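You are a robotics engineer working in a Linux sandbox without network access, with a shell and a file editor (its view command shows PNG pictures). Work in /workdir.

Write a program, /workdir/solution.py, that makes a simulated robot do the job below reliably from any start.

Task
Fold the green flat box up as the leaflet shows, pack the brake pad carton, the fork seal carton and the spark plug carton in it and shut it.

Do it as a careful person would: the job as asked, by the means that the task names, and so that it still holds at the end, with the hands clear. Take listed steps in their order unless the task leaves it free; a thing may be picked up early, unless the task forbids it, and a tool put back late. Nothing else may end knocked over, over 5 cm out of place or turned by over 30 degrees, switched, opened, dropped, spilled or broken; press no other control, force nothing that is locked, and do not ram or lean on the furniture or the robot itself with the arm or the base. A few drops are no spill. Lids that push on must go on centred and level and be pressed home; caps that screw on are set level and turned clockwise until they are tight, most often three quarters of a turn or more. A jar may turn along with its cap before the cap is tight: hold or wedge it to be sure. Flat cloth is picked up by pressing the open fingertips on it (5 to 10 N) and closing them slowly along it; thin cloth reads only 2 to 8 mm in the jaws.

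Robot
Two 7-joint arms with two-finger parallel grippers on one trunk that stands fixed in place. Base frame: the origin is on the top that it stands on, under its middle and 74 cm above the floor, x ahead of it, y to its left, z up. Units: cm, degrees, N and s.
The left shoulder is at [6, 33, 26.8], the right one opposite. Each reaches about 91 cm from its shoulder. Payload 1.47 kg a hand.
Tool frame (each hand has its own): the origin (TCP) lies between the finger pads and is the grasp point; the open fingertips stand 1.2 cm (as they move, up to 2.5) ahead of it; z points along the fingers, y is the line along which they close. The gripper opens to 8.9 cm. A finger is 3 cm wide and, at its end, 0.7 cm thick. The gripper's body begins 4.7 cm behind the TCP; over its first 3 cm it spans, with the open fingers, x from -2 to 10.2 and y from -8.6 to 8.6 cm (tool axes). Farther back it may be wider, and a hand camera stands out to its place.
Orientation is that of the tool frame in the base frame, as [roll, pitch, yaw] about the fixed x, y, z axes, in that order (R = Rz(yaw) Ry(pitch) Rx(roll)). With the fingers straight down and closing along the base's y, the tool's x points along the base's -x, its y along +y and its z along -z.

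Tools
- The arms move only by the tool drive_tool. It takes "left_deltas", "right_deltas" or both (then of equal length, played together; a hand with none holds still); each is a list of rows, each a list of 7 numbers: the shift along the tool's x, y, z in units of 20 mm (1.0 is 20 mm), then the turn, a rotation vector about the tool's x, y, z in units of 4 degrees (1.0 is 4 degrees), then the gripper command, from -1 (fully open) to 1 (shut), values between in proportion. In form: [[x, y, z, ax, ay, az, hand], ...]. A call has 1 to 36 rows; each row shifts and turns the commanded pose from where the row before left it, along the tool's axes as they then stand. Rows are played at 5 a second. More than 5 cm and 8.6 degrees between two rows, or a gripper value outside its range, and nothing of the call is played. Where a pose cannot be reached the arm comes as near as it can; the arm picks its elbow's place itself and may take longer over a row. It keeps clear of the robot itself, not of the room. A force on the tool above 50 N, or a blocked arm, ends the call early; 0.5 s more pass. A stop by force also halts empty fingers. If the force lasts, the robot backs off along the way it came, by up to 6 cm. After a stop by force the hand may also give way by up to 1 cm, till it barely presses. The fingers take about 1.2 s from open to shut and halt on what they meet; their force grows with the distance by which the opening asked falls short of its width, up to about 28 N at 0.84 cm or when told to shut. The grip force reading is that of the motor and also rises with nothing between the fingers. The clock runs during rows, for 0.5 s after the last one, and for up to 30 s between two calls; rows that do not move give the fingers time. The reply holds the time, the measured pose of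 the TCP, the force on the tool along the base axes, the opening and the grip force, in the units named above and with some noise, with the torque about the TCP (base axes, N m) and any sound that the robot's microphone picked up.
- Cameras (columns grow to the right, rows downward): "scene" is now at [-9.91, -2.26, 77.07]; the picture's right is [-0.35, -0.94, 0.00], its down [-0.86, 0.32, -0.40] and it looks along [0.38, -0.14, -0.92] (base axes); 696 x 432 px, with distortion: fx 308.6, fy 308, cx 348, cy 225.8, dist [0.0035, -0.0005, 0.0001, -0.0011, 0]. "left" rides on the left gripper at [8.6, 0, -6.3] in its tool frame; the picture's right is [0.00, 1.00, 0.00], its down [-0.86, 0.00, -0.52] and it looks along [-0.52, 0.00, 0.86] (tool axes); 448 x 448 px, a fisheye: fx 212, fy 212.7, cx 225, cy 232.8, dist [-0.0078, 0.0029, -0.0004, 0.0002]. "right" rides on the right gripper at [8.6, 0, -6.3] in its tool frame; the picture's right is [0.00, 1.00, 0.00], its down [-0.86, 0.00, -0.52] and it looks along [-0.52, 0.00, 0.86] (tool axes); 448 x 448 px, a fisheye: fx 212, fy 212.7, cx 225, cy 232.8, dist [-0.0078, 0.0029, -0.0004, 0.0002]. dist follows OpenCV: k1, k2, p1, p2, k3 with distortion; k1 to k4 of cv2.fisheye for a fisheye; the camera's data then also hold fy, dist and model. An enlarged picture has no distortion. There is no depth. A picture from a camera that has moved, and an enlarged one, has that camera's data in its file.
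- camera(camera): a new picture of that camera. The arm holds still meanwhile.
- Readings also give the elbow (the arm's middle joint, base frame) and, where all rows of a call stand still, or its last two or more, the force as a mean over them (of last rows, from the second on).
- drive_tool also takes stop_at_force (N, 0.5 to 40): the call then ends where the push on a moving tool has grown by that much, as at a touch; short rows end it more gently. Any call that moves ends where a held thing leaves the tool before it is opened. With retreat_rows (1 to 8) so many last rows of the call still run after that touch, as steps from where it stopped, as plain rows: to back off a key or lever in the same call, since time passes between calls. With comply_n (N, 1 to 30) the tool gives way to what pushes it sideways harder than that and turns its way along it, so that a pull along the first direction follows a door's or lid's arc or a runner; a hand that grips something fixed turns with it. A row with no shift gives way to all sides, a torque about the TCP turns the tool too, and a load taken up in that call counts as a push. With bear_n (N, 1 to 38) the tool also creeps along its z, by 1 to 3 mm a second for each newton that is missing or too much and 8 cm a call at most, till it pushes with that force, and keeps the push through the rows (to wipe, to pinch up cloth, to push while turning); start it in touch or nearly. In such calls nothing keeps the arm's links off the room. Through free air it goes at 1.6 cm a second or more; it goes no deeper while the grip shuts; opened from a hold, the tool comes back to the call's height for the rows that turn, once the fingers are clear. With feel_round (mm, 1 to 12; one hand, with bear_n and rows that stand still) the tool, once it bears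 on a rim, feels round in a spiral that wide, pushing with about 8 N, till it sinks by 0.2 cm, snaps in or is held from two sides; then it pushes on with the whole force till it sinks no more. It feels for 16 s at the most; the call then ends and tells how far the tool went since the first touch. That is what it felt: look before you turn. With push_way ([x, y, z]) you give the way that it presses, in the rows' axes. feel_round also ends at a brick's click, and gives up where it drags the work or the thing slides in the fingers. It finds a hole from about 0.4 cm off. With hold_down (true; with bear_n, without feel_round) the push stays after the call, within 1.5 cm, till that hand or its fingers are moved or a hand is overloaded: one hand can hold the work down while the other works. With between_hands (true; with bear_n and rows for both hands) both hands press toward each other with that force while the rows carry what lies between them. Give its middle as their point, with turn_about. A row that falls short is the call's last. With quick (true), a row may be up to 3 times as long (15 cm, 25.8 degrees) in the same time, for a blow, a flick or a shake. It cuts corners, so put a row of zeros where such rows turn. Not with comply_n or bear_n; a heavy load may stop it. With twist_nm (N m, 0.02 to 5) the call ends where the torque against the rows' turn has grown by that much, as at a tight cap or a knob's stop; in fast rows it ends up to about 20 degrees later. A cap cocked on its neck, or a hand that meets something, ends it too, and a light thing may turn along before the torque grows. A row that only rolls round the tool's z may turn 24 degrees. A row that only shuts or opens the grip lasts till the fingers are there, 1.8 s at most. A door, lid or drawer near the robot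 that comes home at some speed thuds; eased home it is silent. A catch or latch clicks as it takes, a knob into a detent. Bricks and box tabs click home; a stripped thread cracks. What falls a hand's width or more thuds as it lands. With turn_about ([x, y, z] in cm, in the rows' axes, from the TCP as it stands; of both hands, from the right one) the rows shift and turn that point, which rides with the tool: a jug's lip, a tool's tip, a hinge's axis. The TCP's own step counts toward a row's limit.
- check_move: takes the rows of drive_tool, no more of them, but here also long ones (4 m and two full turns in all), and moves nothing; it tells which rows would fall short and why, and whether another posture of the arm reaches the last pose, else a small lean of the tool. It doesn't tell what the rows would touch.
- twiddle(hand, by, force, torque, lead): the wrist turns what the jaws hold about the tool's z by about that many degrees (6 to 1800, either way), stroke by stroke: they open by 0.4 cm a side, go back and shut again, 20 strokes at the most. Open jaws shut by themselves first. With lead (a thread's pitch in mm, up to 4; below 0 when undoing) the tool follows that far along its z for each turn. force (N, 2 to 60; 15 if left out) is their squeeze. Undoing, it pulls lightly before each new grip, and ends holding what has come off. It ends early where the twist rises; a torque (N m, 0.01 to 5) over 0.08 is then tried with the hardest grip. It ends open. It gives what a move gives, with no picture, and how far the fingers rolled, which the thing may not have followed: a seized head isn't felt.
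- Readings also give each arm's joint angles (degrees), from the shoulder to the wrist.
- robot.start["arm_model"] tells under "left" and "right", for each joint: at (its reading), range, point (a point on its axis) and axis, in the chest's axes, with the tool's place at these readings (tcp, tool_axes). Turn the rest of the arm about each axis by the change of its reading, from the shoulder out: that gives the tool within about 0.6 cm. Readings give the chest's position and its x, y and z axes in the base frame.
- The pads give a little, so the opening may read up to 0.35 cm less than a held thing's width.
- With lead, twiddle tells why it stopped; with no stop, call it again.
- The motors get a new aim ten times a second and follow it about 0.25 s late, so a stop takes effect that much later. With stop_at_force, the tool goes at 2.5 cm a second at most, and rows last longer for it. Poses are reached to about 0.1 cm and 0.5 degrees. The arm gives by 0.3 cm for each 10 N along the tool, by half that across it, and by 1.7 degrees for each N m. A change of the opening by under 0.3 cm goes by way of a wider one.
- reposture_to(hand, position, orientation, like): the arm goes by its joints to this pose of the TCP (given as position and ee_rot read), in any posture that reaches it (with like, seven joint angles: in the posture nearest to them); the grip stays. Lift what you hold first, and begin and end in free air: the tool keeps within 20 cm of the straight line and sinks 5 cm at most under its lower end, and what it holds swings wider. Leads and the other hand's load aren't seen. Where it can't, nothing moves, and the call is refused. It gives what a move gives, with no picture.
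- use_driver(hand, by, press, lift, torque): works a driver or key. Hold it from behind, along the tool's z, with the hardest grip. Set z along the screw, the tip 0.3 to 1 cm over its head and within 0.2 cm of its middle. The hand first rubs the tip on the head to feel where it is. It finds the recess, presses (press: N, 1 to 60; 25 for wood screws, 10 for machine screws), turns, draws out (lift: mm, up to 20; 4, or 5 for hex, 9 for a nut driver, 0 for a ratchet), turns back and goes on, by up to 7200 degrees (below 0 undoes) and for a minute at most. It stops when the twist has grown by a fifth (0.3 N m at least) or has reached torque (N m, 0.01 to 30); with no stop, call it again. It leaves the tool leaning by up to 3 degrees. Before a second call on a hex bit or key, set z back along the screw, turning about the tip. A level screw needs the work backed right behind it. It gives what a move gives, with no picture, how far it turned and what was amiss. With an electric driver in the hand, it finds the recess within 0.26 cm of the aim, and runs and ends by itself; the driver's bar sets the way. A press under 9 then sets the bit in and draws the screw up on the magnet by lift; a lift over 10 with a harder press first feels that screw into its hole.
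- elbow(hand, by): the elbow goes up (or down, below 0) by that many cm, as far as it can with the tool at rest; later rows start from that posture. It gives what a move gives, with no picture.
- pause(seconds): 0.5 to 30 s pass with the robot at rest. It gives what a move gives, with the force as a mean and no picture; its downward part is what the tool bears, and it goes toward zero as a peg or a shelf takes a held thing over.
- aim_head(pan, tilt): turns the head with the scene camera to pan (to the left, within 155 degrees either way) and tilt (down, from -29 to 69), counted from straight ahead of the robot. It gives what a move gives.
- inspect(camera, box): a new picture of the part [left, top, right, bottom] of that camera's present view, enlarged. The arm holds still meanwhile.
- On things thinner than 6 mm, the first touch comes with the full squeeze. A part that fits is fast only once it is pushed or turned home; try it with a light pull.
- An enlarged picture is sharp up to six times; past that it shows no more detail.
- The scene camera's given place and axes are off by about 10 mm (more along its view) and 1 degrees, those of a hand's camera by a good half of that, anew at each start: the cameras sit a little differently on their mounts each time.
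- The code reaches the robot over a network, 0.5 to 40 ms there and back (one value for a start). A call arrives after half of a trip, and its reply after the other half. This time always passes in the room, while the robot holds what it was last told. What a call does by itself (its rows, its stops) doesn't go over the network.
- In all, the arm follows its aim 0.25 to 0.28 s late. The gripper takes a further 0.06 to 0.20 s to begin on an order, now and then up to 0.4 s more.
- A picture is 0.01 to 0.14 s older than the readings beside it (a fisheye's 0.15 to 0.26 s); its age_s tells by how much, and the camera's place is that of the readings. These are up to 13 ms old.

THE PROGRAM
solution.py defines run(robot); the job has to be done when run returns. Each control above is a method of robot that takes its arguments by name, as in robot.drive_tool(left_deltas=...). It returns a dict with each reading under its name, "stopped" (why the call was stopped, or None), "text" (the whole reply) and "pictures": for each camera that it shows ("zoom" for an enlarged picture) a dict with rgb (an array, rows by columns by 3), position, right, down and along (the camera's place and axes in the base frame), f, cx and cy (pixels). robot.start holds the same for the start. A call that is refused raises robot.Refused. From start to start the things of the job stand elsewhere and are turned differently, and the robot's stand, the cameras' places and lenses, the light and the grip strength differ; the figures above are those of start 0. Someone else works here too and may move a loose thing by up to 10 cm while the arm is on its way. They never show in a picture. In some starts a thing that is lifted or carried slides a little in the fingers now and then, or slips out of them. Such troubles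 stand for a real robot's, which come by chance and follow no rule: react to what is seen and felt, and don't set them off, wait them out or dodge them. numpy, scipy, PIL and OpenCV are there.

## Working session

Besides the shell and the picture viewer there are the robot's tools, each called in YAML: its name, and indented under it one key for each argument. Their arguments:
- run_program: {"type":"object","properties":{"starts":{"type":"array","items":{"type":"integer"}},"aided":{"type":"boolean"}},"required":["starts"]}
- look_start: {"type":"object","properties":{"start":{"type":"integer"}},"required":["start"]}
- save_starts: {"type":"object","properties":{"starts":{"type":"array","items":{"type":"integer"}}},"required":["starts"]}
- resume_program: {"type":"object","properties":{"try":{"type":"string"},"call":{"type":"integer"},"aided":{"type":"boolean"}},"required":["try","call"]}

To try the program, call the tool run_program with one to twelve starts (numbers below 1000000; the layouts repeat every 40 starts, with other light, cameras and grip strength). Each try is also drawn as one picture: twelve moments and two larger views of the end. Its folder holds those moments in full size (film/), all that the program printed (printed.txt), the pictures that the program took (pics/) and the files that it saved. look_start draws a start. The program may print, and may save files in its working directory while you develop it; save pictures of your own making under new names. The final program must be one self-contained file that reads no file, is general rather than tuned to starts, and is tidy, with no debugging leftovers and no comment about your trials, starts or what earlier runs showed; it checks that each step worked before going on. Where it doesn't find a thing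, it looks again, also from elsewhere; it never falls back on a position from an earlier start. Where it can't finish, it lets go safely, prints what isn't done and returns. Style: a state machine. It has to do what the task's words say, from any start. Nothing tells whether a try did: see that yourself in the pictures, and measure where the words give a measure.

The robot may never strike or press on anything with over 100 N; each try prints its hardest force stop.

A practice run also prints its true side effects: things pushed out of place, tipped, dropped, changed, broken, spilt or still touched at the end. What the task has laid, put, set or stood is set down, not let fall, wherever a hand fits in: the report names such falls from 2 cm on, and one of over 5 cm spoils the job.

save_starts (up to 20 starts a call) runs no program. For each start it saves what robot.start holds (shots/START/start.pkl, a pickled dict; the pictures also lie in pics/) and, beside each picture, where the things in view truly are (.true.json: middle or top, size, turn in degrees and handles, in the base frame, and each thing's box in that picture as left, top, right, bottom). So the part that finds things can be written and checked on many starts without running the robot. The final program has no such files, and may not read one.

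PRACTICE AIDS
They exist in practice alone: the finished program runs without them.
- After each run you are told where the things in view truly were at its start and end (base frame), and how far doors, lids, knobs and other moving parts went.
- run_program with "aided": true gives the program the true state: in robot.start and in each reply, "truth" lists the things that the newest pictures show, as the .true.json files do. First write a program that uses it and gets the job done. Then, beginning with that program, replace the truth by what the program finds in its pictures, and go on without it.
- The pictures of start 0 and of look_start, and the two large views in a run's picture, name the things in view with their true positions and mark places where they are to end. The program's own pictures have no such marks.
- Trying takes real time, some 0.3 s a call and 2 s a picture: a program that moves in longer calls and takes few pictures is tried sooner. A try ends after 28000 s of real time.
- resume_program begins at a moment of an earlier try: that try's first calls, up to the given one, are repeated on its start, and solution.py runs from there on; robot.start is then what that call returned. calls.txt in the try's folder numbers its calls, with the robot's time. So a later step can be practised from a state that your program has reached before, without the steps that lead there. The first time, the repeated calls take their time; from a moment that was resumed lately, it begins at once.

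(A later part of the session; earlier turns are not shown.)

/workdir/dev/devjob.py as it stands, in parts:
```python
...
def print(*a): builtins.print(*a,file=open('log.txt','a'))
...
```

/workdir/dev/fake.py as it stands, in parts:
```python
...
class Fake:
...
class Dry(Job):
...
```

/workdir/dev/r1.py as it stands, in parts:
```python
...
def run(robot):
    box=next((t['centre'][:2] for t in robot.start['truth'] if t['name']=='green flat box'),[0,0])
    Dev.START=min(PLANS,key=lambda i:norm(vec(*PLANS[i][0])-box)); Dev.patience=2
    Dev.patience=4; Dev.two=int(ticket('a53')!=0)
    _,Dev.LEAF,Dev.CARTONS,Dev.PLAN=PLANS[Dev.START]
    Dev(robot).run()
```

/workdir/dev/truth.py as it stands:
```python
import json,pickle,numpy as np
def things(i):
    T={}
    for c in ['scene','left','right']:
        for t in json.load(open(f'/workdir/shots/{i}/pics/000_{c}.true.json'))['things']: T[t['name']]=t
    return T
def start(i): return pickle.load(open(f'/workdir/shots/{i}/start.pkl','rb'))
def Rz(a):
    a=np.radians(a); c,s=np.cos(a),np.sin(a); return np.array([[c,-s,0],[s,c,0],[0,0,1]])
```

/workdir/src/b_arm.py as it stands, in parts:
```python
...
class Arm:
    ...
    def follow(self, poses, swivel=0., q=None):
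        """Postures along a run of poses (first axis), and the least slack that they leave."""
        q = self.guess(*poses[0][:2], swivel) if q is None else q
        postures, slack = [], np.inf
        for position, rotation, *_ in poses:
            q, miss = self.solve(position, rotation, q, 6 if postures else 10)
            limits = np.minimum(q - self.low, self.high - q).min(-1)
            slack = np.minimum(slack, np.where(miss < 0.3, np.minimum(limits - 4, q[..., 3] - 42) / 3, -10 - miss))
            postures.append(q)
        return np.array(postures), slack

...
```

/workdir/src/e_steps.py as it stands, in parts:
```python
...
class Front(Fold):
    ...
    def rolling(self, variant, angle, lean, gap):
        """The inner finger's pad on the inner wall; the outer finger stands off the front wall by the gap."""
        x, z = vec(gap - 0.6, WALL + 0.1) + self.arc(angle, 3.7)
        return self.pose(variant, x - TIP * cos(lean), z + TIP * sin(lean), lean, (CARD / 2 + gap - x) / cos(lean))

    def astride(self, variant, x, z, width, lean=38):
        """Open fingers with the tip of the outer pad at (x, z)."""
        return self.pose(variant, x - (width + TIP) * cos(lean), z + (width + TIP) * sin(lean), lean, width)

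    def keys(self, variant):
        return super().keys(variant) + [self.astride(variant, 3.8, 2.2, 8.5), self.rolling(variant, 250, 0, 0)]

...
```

```bash
cd /workdir; cat src/f_plan.py src/g_job.py
```

```text
# ---------------------------------------------------------------- choosing places and postures

AMPLE = 4.      # more room than this is no better
NO_ROOM = -9.


def placed(places, pose):
    """A pose of the box frame in the base frame, for one place of the box or many."""
    position, rotation, width = pose
    return to_base(places, position), turn(UP, np.asarray(places)[..., 2]) @ rotation, width


def reach(body, hand, poses, swivel=0.):
    """The room that an arm leaves along poses, and its postures and balls there."""
    postures, slack = body.arms[hand].follow(poses, swivel)
    balls = body.arms[hand].balls(postures)
    return np.minimum(slack, body.room.clearance(balls).min(0)), postures, balls


def hold_options(step, places, foot):
    """Attitudes for the hand that holds the card down: leaning away from the work, or towards its own arm."""
    away = places[:, 2] + step.away
    inward = wrap(azimuth(foot - to_base(places, step.hold)) - away)
    return [attitude(away + np.clip(inward, -swing, swing), lean, camera) for swing, lean, camera in
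            ((45, 28, 180), (90, 45, 180), (0, 22, 90), (0, 22, -90), (75, 28, 90), (75, 28, -90))]


@dataclass
class Stance:
    """How the arms stand for a step, and the room that this leaves."""
    room: float = NO_ROOM
    worker: str = None
    variant: float = None
    posture: np.ndarray = None
    hold: np.ndarray = None
    hold_posture: np.ndarray = None


def stances(body, step, places, swivels=(0.,)):
    """The roomiest stance for a step at each place of the box."""
    best, room = [Stance()] * len(places), np.full(len(places), NO_ROOM)
    spot = None if step.hold is None else to_base(places, step.hold)
    for worker, variant, swivel in itertools.product(HANDS, step.variants, swivels):
        held = len(step.keys(variant))
        keys = [placed(places, pose) for pose in step.keys(variant) + step.last_keys(variant)]
        far = np.array([norm((position - body.arms[worker].foot)[:, :2]) for position, _, _ in keys])
        near = np.flatnonzero((room < AMPLE) & (far.max(0) < 82) & (far.min(0) > 14))
        if not len(near):
            continue
        free, postures, balls = reach(body, worker, [(key[0][near], key[1][near]) for key in keys], swivel)
        if spot is None:
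            for i, k in zip(near, range(len(near))):
                if free[k] > room[i]:
                    room[i], best[i] = free[k], Stance(free[k], worker, variant, postures[0, k])
            continue
        for rotation in hold_options(step, places, body.arms[OTHER[worker]].foot):
            ks = np.flatnonzero((free > np.maximum(room[near], -1)) & (room[near] < AMPLE))
            if not len(ks):
                break
            where = near[ks]
            poses = [fingers_at(spot[where] + UP * height, rotation[where]) for height in (CLEAR, 0)]
            left, holding, hold_balls = reach(body, OTHER[worker], poses, swivel)
            hand = from_base(places[where, None], hold_balls[1, :, 2:len(HAND_BALLS)])
            rim = (distances(hand, RIM) - HAND_BALLS[2:, 3:]).min((-1, -2))
            left = np.min([left, free[ks], 2 * rim + 2, gap_between(balls[:held, ks], hold_balls[1]).min(0) + 1.5], 0)
            for j in np.flatnonzero(left > room[where]):
                room[where[j]] = left[j]
                best[where[j]] = Stance(left[j], worker, variant, postures[0, ks[j]], rotation[where[j]], holding[0, j])
    return best


def footing(room, outline, places, pressed=()):
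    """How well the card lies at places: clear of everything, and on the table where it is pressed."""
    def spread(points):
        return to_base(places[:, None], np.array(points))
    pressed = [(x, y, 0) for x in (-7, 7) for y in (-6, 12)] + list(pressed)
    return np.min([room.distance(spread(outline)).min(1) + 1.5, room.inside(spread(outline)).min(1) + 14,
                   room.inside(spread(pressed)).min(1)], 0)


class Chart:
    """Places of the box on a grid: how well each step can be done at each, and the ways between them."""
    move_cost = 40.

    def __init__(self, body, yaw):
        self.body = body
        axes = np.arange(9, 70, 3.), np.arange(-69, 70, 3.), yaw + np.arange(-180, 180, 10.)
        self.places = np.stack(np.meshgrid(*axes, indexing='ij'), -1).reshape(-1, 3)
        self.index = np.arange(len(self.places)).reshape([len(axis) for axis in axes])
        self.far = np.array([norm(self.places[:, :2] - arm.foot[:2]) for arm in body.arms.values()])
        self.footings = [footing(body.room, outline, self.places) for outline, _ in STAGES]
        self.costs = {step: self.rate(step, outline, free)
                      for (outline, steps), free in zip(STAGES, self.footings) for step in steps}

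    def rate(self, step, outline, free):
        """The cost of doing a step at each place; every other place of the grid is looked at."""
        fit = np.flatnonzero((free > 1) & (self.far.max(0) < 95) & (np.indices(self.index.shape).sum(0).ravel() % 2 == 0))
        room = np.minimum(step_footing(self.body.room, step, outline, self.places[fit]), AMPLE)
        fit, room = fit[room > 1], room[room > 1]
        room = np.minimum(room, [stance.room for stance in stances(self.body, step, self.places[fit])])
        cost = np.full(len(self.places), np.inf)
        cost[fit] = np.where(room > 0, 8 * (AMPLE - room) ** 2, np.inf)
        return cost

    def links(self, stage, turning):
        """Neighbouring places (from, to) and the cost of sliding the card between them."""
        toll = 1 + 4 * np.maximum(3 - self.footings[stage], 0) ** 2 + np.maximum(self.far.min(0) - 62, 0) ** 2
        index = self.index
        pairs = [(index[1:], index[:-1], 3), (index[:, 1:], index[:, :-1], 3),
                 (index[1:, 1:], index[:-1, :-1], 4.2), (index[1:, :-1], index[:-1, 1:], 4.2)]
        pairs += [(index, np.roll(index, 1, 2), 3)] * turning
        a, b, length = (np.concatenate([np.broadcast_to(pair[i], pair[0].shape).ravel() for pair in pairs]) for i in range(3))
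        return np.r_[a, b], np.r_[b, a], np.tile(length * (toll[a] + toll[b]) / 4, 2)

    def nearest(self, place):
        return np.argmin(norm(self.places[:, :2] - place[:2]) + np.abs(wrap(self.places[:, 2] - place[2])))

    def plan(self, done, place):
        """The steps that remain, each with the places that lead to the one where it is done."""
        count = len(self.places)
        start = np.where(np.arange(count) == self.nearest(place), 0., np.inf)
        states, trail = {frozenset(done): start}, {}
        for stage, (_, steps) in enumerate(STAGES):
            for _ in set(steps) - set(done):
                following = {}
                for state, cost in states.items():
                    a, b, length = self.links(stage, bool(state))
                    seeds = np.flatnonzero(np.isfinite(cost))
                    graph = sparse.csr_matrix((np.r_[length, cost[seeds] + self.move_cost],
                                               (np.r_[a, np.full(len(seeds), count)], np.r_[b, seeds])), (count + 1,) * 2)
                    moved, before = (part[:count] for part in dijkstra(graph, indices=count, return_predecessors=True))
                    for step in (step for step in steps if step not in state):
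                        total = np.minimum(cost, moved) + self.costs[step]
                        trail.setdefault(state | {step}, []).append((total, step, cost <= moved, before))
                        following[state | {step}] = np.minimum(following.get(state | {step}, np.inf), total)
                states = following
        (state, cost), = states.items()
        if not np.isfinite(cost.min()):
            raise Trouble('there is no place on the table where the arms can do all the steps')
        plan, at = [], cost.argmin()
        while state in trail:
            _, step, stayed, before = min(trail[state], key=lambda option: option[0][at])
            way = [at]
            while not stayed[at] and before[way[0]] != count:
                way.insert(0, before[way[0]])
            plan.insert(0, (step, self.places[way]))
            state, at = state - {step}, way[0]
        return plan


def step_footing(room, step, outline, places):
    pressed = list(step.grounded) + ([] if step.hold is None else [step.hold])
    return footing(room, outline, places, pressed)


def stepped(corners):
    """Places, close together, along straight moves between places."""
    way = [corners[0]]
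    for corner in corners[1:]:
        change = np.r_[corner[:2] - way[-1][:2], wrap(corner[2] - way[-1][2])]
        count = int(max(norm(change[:2]) / 1.5, abs(change[2]) / 4)) + 1
        way += list(way[-1] + np.outer(np.arange(1, count + 1) / count, change))
    return np.array(way)


def straightened(room, outline, corners):
    """A way through places that leaves out the corners that it can."""
    kept, i = [corners[0]], 0
    while i < len(corners) - 1:
        for j in range(len(corners) - 1, i, -1):
            least = min(footing(room, outline, np.array(corners[i:j + 1])).min(), 3)
            if footing(room, outline, stepped([corners[i], corners[j]])).min() > least - 0.3:
                break
        kept.append(corners[j])
        i = j
    return stepped(kept)


# ---------------------------------------------------------------- the job

@dataclass(eq=False)
class Carton:
    name: str
    size: tuple             # length, width and height
    berth: tuple            # where it goes on the box's floor, lengthwise along X
    place: np.ndarray = None
    packed: bool = False

    def outline(self):
        length, width, _ = self.size
        return to_base(self.place, mirrored([(length / 2, -width / 2), (length / 2, width / 2)], 0))


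class Job:
    """A state machine: each state is a method that gives the next one."""
    patience = 8

    def __init__(self, robot):
        self.body = Body(robot)
        self.cartons = [Carton('fork seal carton', (5., 5., 2.), (-5.2, 2.6)),
                        Carton('spark plug carton', (8.8, 2.5, 2.3), (3.2, 3.8)),
                        Carton('brake pad carton', (7.8, 5., 2.2), (1.7, -2.5))]
        self.place = self.chart = self.agenda = self.stance = self.held = None
        self.slack, self.done, self.setbacks = np.zeros(3), [], 0

    def run(self):
        state = self.survey
        while state:
            try:
                state = state()
            except (Trouble, self.body.robot.Refused) as trouble:
                print(f'{state.__name__}: {trouble}')
                state = self.recover if state not in (self.recover, self.finish) else None

    # ------------------------------------------------------------ states

    def plan(self):
        if sum(len(steps) for _, steps in STAGES) == len(self.done):
            return self.finish
        self.agenda = self.chart.plan(self.done, self.place)
        step, way = self.agenda[0]
        if len(way) == 1 and self.choose(step).room > 0.5:
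            return self.clear_way if self.in_the_way() else self.fold
        return self.clear_way if self.in_the_way() else self.slide

    def clear_way(self):
        """Set a carton aside that lies where the card is going to be."""
        self.let_go()
        carton = self.in_the_way()[0]
        self.transfer(carton, self.parking(carton), 0.)
        return self.plan

    def slide(self):
        """Slide the card to where the next step is done: under shut fingers while flat, later by a side."""
        self.let_go()
        step, corners = self.agenda[0]
        body = self.body
        if not self.done:
            corners = np.c_[corners[:, :2], np.full(len(corners), self.place[2])]
        outline = next(outline for outline, steps in STAGES if step in steps)
        hand, grip, postures, count = self.best_grip(straightened(body.room, outline, [self.place, *corners]))
        body.make_room(hand, postures)
        body.travel({hand: postures[0]})
        self.look([hand])
        way = straightened(body.room, outline, [self.place, *corners])[:count]
        poses = [placed(place, grip) for place in way]
        if self.done:
            body.move(hand, [(poses[0][0] + UP * 6, poses[0][1], 3.5), (*poses[0][:2], 3.5), poses[0]])
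            body.move(hand, poses, 2)
            body.move(hand, [(None, None, 3.5)])
        else:
            self.bear_on(hand, poses[0], 11)
            for leg in np.array_split(np.diff(way, axis=0), len(way) // 8 + 1):
                body.shift(hand, leg.sum(0) * [1, 1, 0], 1.2)
                body.press(hand, [(-UP, 11)])
        body.rise(hand)
        self.place = way[-1]
        self.look([hand])
        return self.plan

    def fold(self):
        """Do the next step of the leaflet."""
        step = self.agenda[0][0]
        if step.hold is None:
            return self.pack
        if not self.stay_for(step):
            self.let_go()
            self.stance = stance = self.choose(step)
            holder = OTHER[stance.worker]
            self.body.travel({holder: stance.hold_posture, stance.worker: stance.posture})
            planned = self.place
            self.look(HANDS)
            if norm(self.place[:2] - planned[:2]) > 2 or abs(wrap(self.place[2] - planned[2])) > 5:
                return self.plan
            self.bear_on(holder, fingers_at(to_base(self.place, step.hold), stance.hold), step.weight,
                         -step.brace * heading(self.place[2] + step.away))
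            self.held = holder, step.hold
        self.slack = np.zeros(3)
        step.perform(self)
        self.check(step)
        self.done.append(step)
        return self.plan

    def pack(self):
        self.let_go()
        for carton in self.cartons:
            if not carton.packed:
                spot = to_base(self.place, vec(*carton.berth, 0))
                carton.packed = self.transfer(carton, [vec(*spot[:2], self.place[2])], CARD)
                return self.pack
        self.done.append(self.agenda[0][0])
        return self.plan

    def recover(self):
        self.let_go()
        self.setbacks += 1
        self.look_round()
        if self.setbacks > self.patience:
            return self.finish
        return self.plan

    def finish(self):
        self.let_go()
        for _, steps in STAGES:
            for step in steps:
                if step not in self.done:
                    print('not done:', step.name)
        return None

    # ------------------------------------------------------------ hands on the card

    def choose(self, step):
        return stances(self.body, step, self.place[None], (0., 25., -25.))[0]

    def stay_for(self, step):
        """Bring the working hand to the next step while the other keeps its hold, if there is room for that."""
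        if not self.held or norm(self.held[1] - step.hold) > 5.1:
            return False
        body, holder = self.body, self.held[0]
        worker, best = OTHER[holder], Stance()
        for variant, swivel in itertools.product(step.variants, (0., 25., -25.)):
            room, postures, balls = reach(body, worker, [placed(self.place, pose) for pose in step.keys(variant)], swivel)
            room = min(room, gap_between(balls, body.arms[holder].balls(body.joints(holder))).min() + 1.5)
            if room > best.room:
                best = Stance(room, worker, variant, postures[0])
        route = best.room > 2 and body.route(worker, best.posture, body.joints(holder))
        if not route:
            return False
        for posture in route:
            body.swing(worker, posture)
        self.stance = best
        return self.weigh(holder, step.weight, -step.brace * heading(self.place[2] + step.away))

    def bear_on(self, hand, pose, force, brace=np.zeros(2)):
        """Set shut fingers on the card and press it on the table, pushing aside with no more than the brace."""
        position, rotation, _ = pose
        position = position + UP * (np.abs(rotation[2, :2]) @ [1.5, TIP])
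        self.body.move(hand, [(position + UP * CLEAR, rotation, 0.), (position + UP * 0.6, None, None)])
        self.body.shift(hand, self.body.lag(hand) - 1.1 * UP, 0.2)
        if not self.weigh(hand, force, brace):
            raise Trouble('the card is not where it was seen')

    def weigh(self, hand, force, brace):
        self.body.press(hand, [(-UP, force), (heading(0.), brace[0]), (heading(90.), brace[1])])
        return self.body.force(hand)[2] > 0.7 * force

    def let_go(self):
        for hand in sorted(HANDS, key=lambda hand: bool(self.held) and hand == self.held[0]):
            self.body.rise(hand)
        self.held = None

    def withdraw(self):
        """Draw the holding hand back along its fingers, and on out of the working hand's way."""
        body, holder = self.body, self.held[0]
        self.held = None
        body.shift(holder, -12 * body.aim[holder][1][:, 2], 2)
        for posture in body.route(holder, body.home(holder), body.joints(OTHER[holder])) or []:
            body.swing(holder, posture)

    def approach(self, poses, step=3.):
        """Bring the working hand through free air, and note by how much it falls short there."""
        self.work(poses, step)
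        self.slack = self.body.lag(self.stance.worker)

    def work(self, poses, step=1.):
        """Move the working hand through poses of the box frame."""
        poses = [placed(self.place, pose) for pose in poses]
        self.body.move(self.stance.worker, [(position + self.slack, *rest) for position, *rest in poses], step)

    def tip(self):
        """The middle between the working hand's fingertips, in the box frame."""
        position, rotation = self.body.pose(self.stance.worker)
        return from_base(self.place, position + rotation[:, 2] * finger_length(self.body.opening(self.stance.worker)))

    def best_grip(self, way):
        """The hand, grip and posture that take the card farthest along a way, and how far that is."""
        best = (0, 0), None
        for hand, arm in self.body.arms.items():
            if self.done:
                sides = [np.sign(step.crease[0]) for step in STAGES[0][1] if step in self.done]
                grips = [fingers_at(vec(side * (SIDE_X + 0.2), y, 2.6), attitude(towards, lean, 180))
                         for side in sides for y in (3, -3) for towards in (90, -90) for lean in (0, 25)]
            else:
                inward = azimuth(arm.foot - way[0] * [1, 1, 0]) - way[0][2]
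                grips = [fingers_at(vec(0, 6, CARD), attitude(inward, lean, camera))
                         for lean in (0, 25) for camera in (180, 90, -90)]
            for grip, spin in itertools.product(grips, (0, 360, -360)):
                poses = [placed(way[0], (grip[0] + UP * CLEAR, *grip[1:]))] + [placed(place, grip) for place in way[::2]]
                start = arm.guess(*poses[0][:2]) + spin * np.eye(7)[6]
                if abs(start[6]) > 340:
                    continue
                rooms, postures = [], []
                for pose in poses:
                    (start,), slack = arm.follow([pose], q=start)
                    postures.append(start)
                    rooms.append(min(slack, self.body.room.clearance(arm.balls(start))))
                    if rooms[-1] < 0.5:
                        break
                count = len(way) if rooms[-1] >= 0.5 else 2 * len(rooms) - 5
                merit = count, min(min(rooms), AMPLE) - abs(postures[0][6] - self.body.joints(hand)[6]) / 200
                if count > 1 and merit > best[0]:
                    best = merit, (hand, grip, np.array(postures), count + 4 * (count == len(way)))
        if best[1] is None:
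            raise Trouble('no arm can slide the box on')
        return best[1]

    # ------------------------------------------------------------ cartons

    def swept(self):
        """Points of the table that the card, or the fingers beside it, are going to pass over."""
        points, place = [], self.place
        for step, corners in self.agenda:
            outline = next(outline for outline, steps in STAGES if step in steps)
            way = straightened(self.body.room, outline, [place, *corners])
            points.append(to_base(way[::2, None], np.r_[outline, outline * 0.6, outline * 0.2]).reshape(-1, 3))
            points.append(to_base(way[-1], np.array([outline[0], *step.grounded])))
            place = corners[-1]
        return np.concatenate(points)[:, :2]

    def in_the_way(self):
        swept = self.swept()
        return [carton for carton in self.cartons if not carton.packed and distances(carton.outline()[:, :2], swept).min() < 3]

    def parking(self, carton):
        """Free places for a carton, from which it can be packed later; the best come first."""
        body = self.body
        step, corners = next(entry for entry in self.agenda if entry[0].hold is None)
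        packer = stances(body, step, corners[-1:])[0].worker
        spots = np.stack(np.meshgrid(np.arange(12, 70, 3.), np.arange(-81, 82, 3.), [0.]), -1).reshape(-1, 3)
        others = np.array([other.place[:2] for other in self.cartons if other is not carton])
        far = norm(spots - body.arms[packer].foot)
        room = np.min([body.room.inside(spots) - 6, body.room.distance(spots + UP) - 10, far - 24, 64 - far,
                       distances(spots[:, :2], self.swept()).min(1) - 9, distances(spots[:, :2], others).min(1) - 13], 0)
        order = np.argsort(norm(spots[:, :2] - carton.place[:2]) - 8 * np.minimum(room, 3))
        return [vec(*spots[i, :2], yaw) for i in order if room[i] > -2 for yaw in (carton.place[2], carton.place[2] + 90)][:120]

    def grasps(self, carton, place, level):
        """Poses that hold a carton across its width."""
        length, width, _ = carton.size
        sides = (0, 180) if length - width > 1 else (0, 90, 180, 270)
        return [placed(place, fingers_at(vec(0, 0, level + 0.45 + 1.5 * sin(lean)), attitude(side, lean, 180), width))
                for lean in (0, 20) for side in sides]

    def carriage(self, carton, goals, level):
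        """The hand and the grasp that take a carton to the first of the goals that can be reached."""
        def room(hand, pose):
            free, postures, _ = reach(self.body, hand, [(pose[0] + UP * (CLEAR + 3), pose[1]), pose])
            return min(free, AMPLE), postures
        others = np.concatenate([other.outline() for other in self.cartons if other is not carton])[:, :2]
        picks = []
        for hand in HANDS:
            for i, pose in enumerate(self.grasps(carton, carton.place, 0)):
                fingers = pose[0] + np.outer([-1, 1], pose[1][:, 1]) * (pose[2] / 2 + 2)
                free, posture = room(hand, pose)
                free = min(free, 2 * distances(fingers[:, :2], others).min() - 2) - abs(pose[1][2, 0]) * 3
                picks.append((free, hand, i, posture))
        for least in (2, 0, -2):
            for goal in goals:
                for free, hand, i, posture in sorted(picks, key=lambda pick: -pick[0]):
                    if free < least:
                        break
                    for flip in (0, 180):
                        free, arrival = room(hand, self.grasps(carton, goal + [0, 0, flip], level)[i])
                        if free >= least:
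                            return hand, i, posture, goal + [0, 0, flip], arrival
        raise Trouble(f'no arm can take the {carton.name} where it has to go')

    def transfer(self, carton, goals, level):
        """Pick a carton up and set it down at one of the goals; tells whether it was still where it had been seen."""
        body, width = self.body, carton.size[1]
        hand, i, posture, goal, arrival = self.carriage(carton, goals, level)
        body.make_room(hand, np.r_[posture, arrival])
        body.travel({hand: posture[0]})
        for height, allowed in ((3.5, 3), (0.6, 1.5)):
            known = carton.place
            self.look_at(carton, hand)
            if norm(carton.place[:2] - known[:2]) > allowed or abs(carton.place[2] - known[2]) > 20:
                return False
            position, rotation, _ = self.grasps(carton, carton.place, 0)[i]
            body.move(hand, [(position + UP * 3.5, rotation, width + 2.8), (position + UP * height, None, None)])
        body.move(hand, [(position + body.lag(hand), None, width + 1.4), (None, None, 0.)], carrying=True)
        if abs(body.opening(hand) - width) > 0.7:
            raise Trouble(f'the {carton.name} is not in the fingers')
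        body.rise(hand, CLEAR + 3, carrying=True)
        body.travel({hand: arrival[0]})
        if body.opening(hand) < width - 0.7:
            raise Trouble(f'the {carton.name} has slipped out')
        position, rotation, _ = self.grasps(carton, goal, level)[i]
        body.move(hand, [(position + UP * 8, rotation, None), (position + UP, None, None)], carrying=True)
        body.shift(hand, body.lag(hand) - 1.1 * UP, 0.5, carrying=True)
        body.move(hand, [(None, None, width + 0.8), (None, None, None)])
        body.rise(hand)
        carton.place = goal
        return True
```

```bash
cd /workdir; cat dev/devjob.py dev/mk.sh dev/mkr.py dev/tplan.py dev/fake.py dev/rooms.py; cat /tmp/plan8.py | head -c 1500
```

```text
import pickle,time
T0=time.time()
np.set_printoptions(precision=2, suppress=True, linewidth=220)
import builtins
def print(*a): builtins.print(*a,file=open('log.txt','a'))
ALL=[s for _,ss in STAGES for s in ss]
def short(n): return ''.join(w[0] for w in n.split()).upper()
class Dev(Job):
    two=1; last={}; n=0; MAXCALLS=900; MAXTIME=2000; rep=[]; patience=0; START=0; DONE=[]; PLAN=None; STOP=None; LEAF=None
    def __init__(s,robot):
        super().__init__(robot); s.T={}; s.note(robot.start); call=s.body.call; s.shots=[]
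        def c(tool,**k):
            r=call(tool,**k); s.note(r); s.n+=1
            if s.n>s.MAXCALLS or time.time()-T0>s.MAXTIME: raise SystemExit('too many calls')
            if r.get('stopped'): print('   STOP',r['stopped'][11:85])
            for l in r['text'].split('\n'):
                if not l.startswith(('left','right','clock','chest','head','taken','stopped','stops')): print('   TEXT',l[:140])
            if r.get('pictures'):
                pickle.dump(dict(pictures=r['pictures'],truth=dict(s.T),now=r.get('truth'),reading={k:v for k,v in s.body.reading.items() if k not in('pictures','truth')},done=[x.name for x in s.done]),open(f'shot{len(s.shots):03d}.pkl','wb')); s.shots.append(0)
            return r
        s.body.call=c
    def note(s,r):
        for t in r.get('truth') or []: s.T[t['name']]=t
    def at(s,n): t=s.T[n]; return vec(*t['centre'][:2],t['yaw'])
    def survey(s):
        s.done=[x for n in s.DONE for x in ALL if short(x.name)==n]
        s.body.room=dev_room(s.START,s.body,s.LEAF)
        if s.done or 'green flat box' not in s.T:
            for h in ('scene','left','right'): s.body.call('camera',camera=h)
        s.place=s.at('green flat box')
        for c in s.cartons:
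            c.place=s.at(c.name) if c.name in s.T else vec(*s.CARTONS[c.name])
            c.packed='C' in s.DONE
        if s.PLAN:
            class Fixed:
                def plan(_,done,place):
                    out=[]
                    for n,way in s.PLAN:
                        x=next(x for x in ALL if short(x.name)==n)
                        if x in done: continue
                        way=np.array(way,float)
                        if not out and norm(way[-1,:2]-place[:2])<2.5 and abs(wrap(way[-1,2]-place[2]))<6: way=way[-1:]
                        out.append((x,way))
                    return out
            s.chart=Fixed()
        else: s.chart=Chart(s.body,s.place[2])
        return s.plan
    def plan(s):
        if s.done and short(s.done[-1].name)==s.STOP: return None
        n=super().plan(); s.rep=s.rep+[(n.__name__,len(s.done))]
        if s.rep.count(s.rep[-1])>4: raise SystemExit('loop')
        print(f"t{s.body.reading['clock']:.0f} #{s.n} ==",n.__name__,s.agenda[0][0].name if s.agenda else '',s.place); return n
    def look(s,hands):
        for h in hands: s.body.call('camera',camera=h)
        p=s.at('green flat box'); s.place=vec(*p[:2],s.place[2]+wrap(p[2]-s.place[2]))
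    def look_at(s,c,h):
        s.body.call('camera',camera=h); p=s.at(c.name); c.place=vec(*p[:2],c.place[2]+wrap(p[2]-c.place[2]))
    def check(s,step): pass
    def latched(s): return s.T['green flat box inner wall']['now']>75
    def shut(s): return s.T['green flat box lid']['now']>82
    def look_round(s):
        s.look(('scene','left','right'))
        for c in s.cartons: c.place=s.at(c.name)
    def log_weight(s,h): s.body.call('pause',seconds=1.5); print('   weight',s.body.force(h))
    def angles(s):
        b=s.T['green flat box']
        return f"d{from_base(s.place,vec(*b['centre']))[:2].round(1)} t{b['tilt']} "+' '.join(f"{short(n[15:])}={t['now']:.0f}" for n,t in sorted(s.T.items()) if 'now' in t and abs(t['now']-s.last.get(n,0))>1.5 and not s.last.update({n:t['now']}))
    def log(s,tag):
        h=s.stance.worker; R=turn(UP,-s.place[2])
        print(re.sub(r'\.(?=[ \]])| +(?= )|(?<=\[) ','',f"  {tag:8s} t{s.body.reading['clock']:.0f} {h[0]} tip{s.tip().round(1)} F{(R@s.body.force(h)).round(0)} H{(R@s.body.force(OTHER[h])).round(0)} w{s.body.opening(h):.1f} | "+s.angles()).replace(' w0.0','').replace(' t0 ',' '))

def ticket(tag):
    import os
    for i in range(99):
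        try: os.mkdir(f'/tmp/ticket_{tag}_{i}'); return i
        except FileExistsError: pass
#!/bin/bash
cd /workdir; cat src/a_head.py src/b_arm.py src/c_body.py src/e_steps.py src/f_plan.py src/g_job.py dev/rooms.py dev/devjob.py dev/$1.py > solution.py; python -m py_compile solution.py
"""python dev/mkr.py 'extra code' START... : writes dev/r1.py with the fixed plans of these starts"""
import sys; sys.path.insert(0,'/workdir/dev'); import truth
out='PLANS={}\n'
for i in map(int,sys.argv[2:]):
    T=truth.things(i); leaf=T['box leaflet']['centre'][:2] if 'box leaflet' in T else None
    cart={n:T[n]['centre'][:2]+[T[n]['yaw']] for n in T if n.endswith('carton')}
    out+=open(f'/tmp/plan{i}.py').read()+f"PLANS[{i}]=({T['green flat box']['centre'][:2]},{leaf},{cart},PLAN)\n"
out+='''def run(robot):
    box=next((t['centre'][:2] for t in robot.start['truth'] if t['name']=='green flat box'),[0,0])
    Dev.START=min(PLANS,key=lambda i:norm(vec(*PLANS[i][0])-box)); Dev.patience=2
'''+'\n'.join('    '+l for l in sys.argv[1].split('\n'))+'''
    _,Dev.LEAF,Dev.CARTONS,Dev.PLAN=PLANS[Dev.START]
    Dev(robot).run()
'''
open('/workdir/dev/r1.py','w').write(out)
import sys,time; sys.path.insert(0,'/workdir/dev')
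import truth
exec(''.join(open(f'/workdir/src/{n}.py').read() for n in('a_head','b_arm','c_body','e_steps','f_plan'))+open('/workdir/dev/rooms.py').read())
np.set_printoptions(precision=0,suppress=True,linewidth=200)
class R: pass
for i in map(int,sys.argv[1:]):
    r=R(); r.start=truth.start(i); T=truth.things(i); b=Body(r); b.room=dev_room(i,b,T['box leaflet']['centre'][:2] if 'box leaflet' in T else None)
    t=time.time(); box=T['green flat box']; ch=Chart(b,box['yaw']); t1=time.time()
    try: pl=ch.plan([],vec(*box['centre'][:2],box['yaw']))
    except Trouble as e: print(i,e,{s.name:int(np.isfinite(c).sum()) for s,c in ch.costs.items()}); continue
    o=f"start {i} {box['centre'][:2]} {box['yaw']} {t1-t:.0f}s {time.time()-t1:.0f}s"
    for s,way in pl:
        st=stances(b,s,way[-1:])[0]
        if len(way)>1: o+=f'\n   -> {way[-1]} ({len(way)})'
        o+=f" {''.join(w[0] for w in s.name.split()).upper()}:{st.worker[0]}{st.room:.1f}"
    print(o,flush=True)
    open(f'/tmp/plan{i}.py','w').write('PLAN='+repr([(''.join(w[0] for w in s.name.split()).upper(),way.tolist()) for s,way in pl])+'\n')
"""Kinematic dry run of the whole state machine: python dev/fake.py START..."""
import sys,time,os,pickle; sys.path.insert(0,'/workdir/dev')
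import truth
exec(''.join(open(f'/workdir/src/{n}.py').read() for n in('a_head','b_arm','c_body','e_steps','f_plan','g_job'))+open('/workdir/dev/rooms.py').read())
np.set_printoptions(precision=0,suppress=True,linewidth=200)
def short(n): return ''.join(w[0] for w in n.split()).upper()
class Fake:
    class Refused(Exception): pass
    def __init__(s,i):
        s.start=truth.start(i); s.arms={h:Arm(s.start,h) for h in HANDS}; s.q={h:np.array(s.start[h+'_joint angles'],float) for h in HANDS}
        s.aim={h:s.arms[h].frames(s.q[h])[:2] for h in HANDS}; s.w={h:8.9 for h in HANDS}; s.t=0; s.worst=[]; s.tag=''; s.grasp=None; s.n=0
    def reply(s):
        r={'stopped':None,'clock':s.t}; s.n+=1
        for h in HANDS:
            p,R=s.arms[h].frames(s.q[h])[:2]
            r.update({h+'_position':p,h+'_ee_rot':Rotation.from_matrix(R).as_euler('xyz',degrees=True),h+'_force':[0,0,20],h+'_gripper_width':max(s.w[h],s.grasp or 0),h+'_joint angles':s.q[h]})
        return r
    def check(s,h,miss=0):
        b=s.arms[h].balls(s.q[h]); g=gap_between(b,s.arms[OTHER[h]].balls(s.q[OTHER[h]])); c=s.room.clearance(b)
        lim=np.minimum(s.q[h]-s.arms[h].low,s.arms[h].high-s.q[h]).min()
        if g<-1.5 or c<-0.5 or miss>0.3 or lim<0: s.worst.append((s.tag,h,round(float(g),1),round(float(c),1),round(float(miss),1),round(float(lim))))
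    def reposture_to(s,hand,position,orientation,like):
        like=np.array(like); d=np.abs(like-s.q[hand]).max(); s.t+=1+d/45
        for q in np.linspace(s.q[hand],like,6)[1:]: s.q[hand]=q; s.check(hand)
        s.aim[hand]=s.arms[hand].frames(like)[:2]; return s.reply()
    def drive_tool(s,left_deltas=None,right_deltas=None,**k):
        for h,rows in (('left',left_deltas),('right',right_deltas)):
            for j,r in enumerate(rows or []):
                p,R=s.aim[h]; assert norm(np.array(r[:3]))*2<=5 and norm(np.array(r[3:6]))*4<=8.6
                s.aim[h]=p+R@np.array(r[:3])*2,R@Rotation.from_rotvec(np.array(r[3:6])*4,degrees=True).as_matrix(); s.w[h]=(1-r[6])*4.45
                if j%3==2 or j==len(rows)-1: s.q[h],miss=s.arms[h].solve(*s.aim[h],s.q[h]); s.check(h,miss)
                s.t+=0.2
        s.t+=0.5; return s.reply()
    def camera(s,camera): return s.reply()
    def pause(s,seconds): s.t+=seconds; return s.reply()
class Dry(Job):
    patience=0; two=1
    def finish(s): pass
    def survey(s):
        i=s.i; T=truth.things(i); at=lambda n:vec(*T[n]['centre'][:2],T[n]['yaw'])
        s.body.room=s.body.robot.room=dev_room(i,s.body,T['box leaflet']['centre'][:2] if 'box leaflet' in T else None)
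        s.place=at('green flat box'); s.body.press=lambda *a,**k:True
        for c in s.cartons: c.place=at(c.name)
        f=f'/tmp/chart{i}.pkl'; t=time.time()
        if os.path.exists(f):
            d=pickle.load(open(f,'rb')); ch=Chart.__new__(Chart); ch.__dict__=d; ch.body=s.body; ch.costs={x:d['costs'][x.name] for _,ss in STAGES for x in ss}
        else:
            ch=Chart(s.body,s.place[2]); pickle.dump({**ch.__dict__,'body':None,'costs':{x.name:c for x,c in ch.costs.items()}},open(f,'wb'))
        s.chart=ch; s.out=f'start {i} {s.place} chart {time.time()-t:.0f}s:'; s.k=0; return s.plan
    def plan(s):
        n=super().plan(); s.k+=1; assert s.k<40,s.out
        s.body.robot.tag=n.__name__+' '+short(s.agenda[0][0].name)
        if n==s.fold: s.out+=' '+short(s.agenda[0][0].name)
        elif n==s.slide: s.out+=f' ->{s.agenda[0][1][-1]}'
        return n
    def transfer(s,c,goals,level):
        s.body.robot.grasp=c.size[1]; r=super().transfer(c,goals,level); s.body.robot.grasp=None
        if not level: s.out+=f' {c.name[0]}{c.place[:2]}'
        return r
    def bear_on(s,*a): s.out+='.'; super().bear_on(*a)
    def look(s,hands): pass
    def look_at(s,c,h): pass
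    def check(s,step): pass
    def latched(s): return True
    def look_round(s): pass
    def shut(s): return True
    def log(s,t): pass
    def log_weight(s,h): pass
def bite(self,job,angles):
    job.approach([self.pose(job.stance.variant, self.length + 1.2, z, 0) for z in (0.7,)]); job.body.robot.t+=12; return 99
Fold.bite=bite; Fold.resisted=lambda *a:True
if __name__=='__main__':
  for i in map(int,sys.argv[1:]):
    t=time.time(); r=Fake(i); j=Dry(r); j.i=i
    try: j.run()
    except AssertionError as e: print('LOOP')
    w={}
    for x in r.worst: w[x[:2]]=min(w.get(x[:2],x),x,key=lambda y:min(y[2],y[3],-y[4],y[5]))
    print(j.out,f'| done {len(j.done)} robot {r.t:.0f}s calls {r.n} cpu {time.time()-t:.0f}s',list(w.values()),flush=True)
def dev_room(i,body,leaf=None):
    feet=[a.foot for a in body.arms.values()]
    if i in (0,11,23,25): return Room(-45.,vec(-100,-25),vec(62,55),vec(56,2.9,-45),feet)
    if i in (7,9): return Room(90.,vec(-100,-54),vec(58,26),vec(-13,30,90),feet)
    if i in (15,16,19,24,27,31,36): return Room(90.,vec(-100,-47),vec(42,30),vec(-19,14,90),feet)
    if i==12: return Room(45.,vec(-60,-32),vec(105,48),vec(33,77,45),feet)
    return Room(-45.,vec(-70,-25),vec(90,55),vec(*(leaf or (68,-12)),-45),feet)
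PLAN=[('RS', [[45.0, -57.0, -42.0], [45.0, -54.0, -42.0], [45.0, -51.0, -42.0], [42.0, -48.0, -42.0], [39.0, -45.0, -42.0], [36.0, -42.0, -42.0]]), ('LS', [[36.0, -42.0, -42.0], [36.0, -42.0, -52.0], [36.0, -42.0, -62.0], [36.0, -42.0, -72.0], [36.0, -39.0, -72.0], [36.0, -39.0, -82.0], [36.0, -39.0, -92.0], [36.0, -36.0, -92.0], [36.0, -36.0, -102.0], [36.0, -36.0, -112.0], [36.0, -36.0, -122.0]]), ('LFE', [[36.0, -36.0, -122.0]]), ('RBE', [[36.0, -36.0, -122.0]]), ('RFE', [[36.0, -36.0, -122.0], [36.0, -33.0, -122.0], [36.0, -30.0, -122.0], [36.0, -27.0, -122.0], [36.0, -24.0, -122.0], [36.0, -24.0, -132.0], [36.0, -24.0, -142.0], [36.0, -24.0, -152.0], [36.0, -24.0, -162.0], [39.0, -21.0, -162.0], [42.0, -18.0, -162.0]]), ('LBE', [[42.0, -18.0, -162.0]]), ('FW', [[42.0, -18.0, -162.0]]), ('LLW', [[42.0, -18.0, -162.0]]), ('RLW', [[42.0, -18.0, -162.0]]), ('LF', [[42.0, -18.0, -162.0]]), ('C', [[42.0, -18.0, -162.0]]), ('L', [[42.0, -18.0, -162.0]])]
```

```bash
cd /workdir; export OMP_NUM_THREADS=1 OPENBLAS_NUM_THREADS=1; rm -f /tmp/chart*.pkl; time python dev/fake.py 8
```

```text
start 8 [ 45. -57. -42.] chart 121s: f[42. 15.] s[24.  9.] b[ 12. -15.] ->[ 36. -42. -42.]. RS. ->[  36.  -36. -122.] LS. LFE RBE. ->[  42.  -18. -162.] RFE. LBE. FW. LLW. RLW. LF C L. | done 12 robot 651s calls 267 cpu 144s [('fold FW', 'left', 8.9, 8.9, 0.0, -44)]
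real	2m25.374s
user	2m19.004s
sys	0m3.304s
```

```bash
cd /workdir; export OMP_NUM_THREADS=1 OPENBLAS_NUM_THREADS=1; cat > /tmp/t.py <<'E'
import sys; sys.argv=['x']; __name__='m'
exec(open('/workdir/dev/fake.py').read())
old=Fake.check
def check(s,h,miss=0):
    if s.tag=='fold FW' and h=='left':
        s.k=getattr(s,'k',0)+1
        if s.k%5==0: print(s.q[h], s.aim[h][0])
    old(s,h,miss)
Fake.check=check
r=Fake(8); j=Dry(r); j.i=8; j.run(); print(r.arms['left'].low,r.arms['left'].high)
E
python /tmp/t.py | tail -40
```

```text
[ 47.  11.   5. 126. -13.  37. -10.] [ 39. -16.  12.]
[  47.   16.    0.  134.   -0.   30. -114.] [36.  0.  3.]
[  40.   14.    8.  144.   16.   12. -130.] [36.  1.  2.]
[  37.   10.   12.  139.   18.   16. -130.] [37. -4.  8.]
[  43.   21.    9.  122.    9.   20. -118.] [ 40. -12.   8.]
[  52.   34.    2.  101.   -1.   45. -108.] [ 41. -14.   5.]
[  39.    5.   12.  137.   31.   16. -140.] [38. -7. 13.]
[  36.   23.   21.  123.  104.    4. -212.] [ 40. -11.   7.]
[  72.   33.  -21.  106.   16.   44. -120.] [ 40. -12.   5.]
[  72.   31.  -21.  110.   16.   42. -121.] [ 39. -10.   4.]
[  72.   32.  -21.  109.   17.   42. -121.] [ 40. -11.   4.]
[  73.   28.  -23.  108.   14.   47. -119.] [ 40. -11.   8.]
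[-175. -116. -175.   -3. -175.  -95. -175.] [175. 118. 175. 181. 175. 178. 175.]
```

```bash
cd /workdir; export OMP_NUM_THREADS=1 OPENBLAS_NUM_THREADS=1; python - <<'E'
import re
p='src/b_arm.py'; s=open(p).read()
s=s.replace("""            limits = np.minimum(q - self.low, self.high - q).min(-1)
            slack = np.minimum(slack, np.where(miss < 0.3, np.minimum(limits - 4, q[..., 3] - 42) / 3, -10 - miss))""","""            limits = np.minimum(q - self.low, self.high - q).min(-1) - 4
            stretched = np.minimum(q[..., 3] - 42, q[..., 5] - 6)      # elbow and wrist stay bent
            slack = np.minimum(slack, np.where(miss < 0.3, np.minimum(limits, stretched) / 3, -10 - miss))""")
open(p,'w').write(s)
p='src/e_steps.py'; s=open(p).read()
s=s.replace("[self.astride(variant, 3.8, 2.2, 8.5), self.rolling(variant, 250, 0, 0)]","[self.astride(variant, 3.8, 2.2, 8.5), self.rolling(variant, 172, 36, 0.3),\n                                        self.rolling(variant, 250, 0, 0)]")
open(p,'w').write(s)
E
rm -f /tmp/chart*.pkl; (python dev/fake.py 8 > /tmp/f8.txt &) ; time python dev/tplan.py 8; sleep 25; cat /tmp/f8.txt
```

```text
start 8 [45.3, -57.2] -42.0 99s 1s
   -> [ 36. -42. -42.] (6) RS:r2.8
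   -> [  39.  -39. -102.] (8) LS:l3.7 LFE:l3.3 RFE:r3.3 RBE:r3.6
   -> [  33.  -18. -152.] (13) LBE:r3.6 FW:r2.3 LLW:r3.9
   -> [  33.  -21. -122.] (5) RLW:r5.0 LF:r4.6 C:l4.7 L:r4.0
start 8 [ 45. -57. -42.] chart 97s: f[48.  3.] s[24. 12.] b[39. 18.] ->[ 36. -42. -42.]. RS. ->[  39.  -39. -102.] LS. LFE RFE. RBE. ->[  33.  -18. -152.] LBE. FW. LLW. ->[  33.  -21. -122.] RLW. LF C L. | done 12 robot 652s calls 279 cpu 119s []
real	1m42.499s
user	1m38.498s
sys	0m2.220s
```

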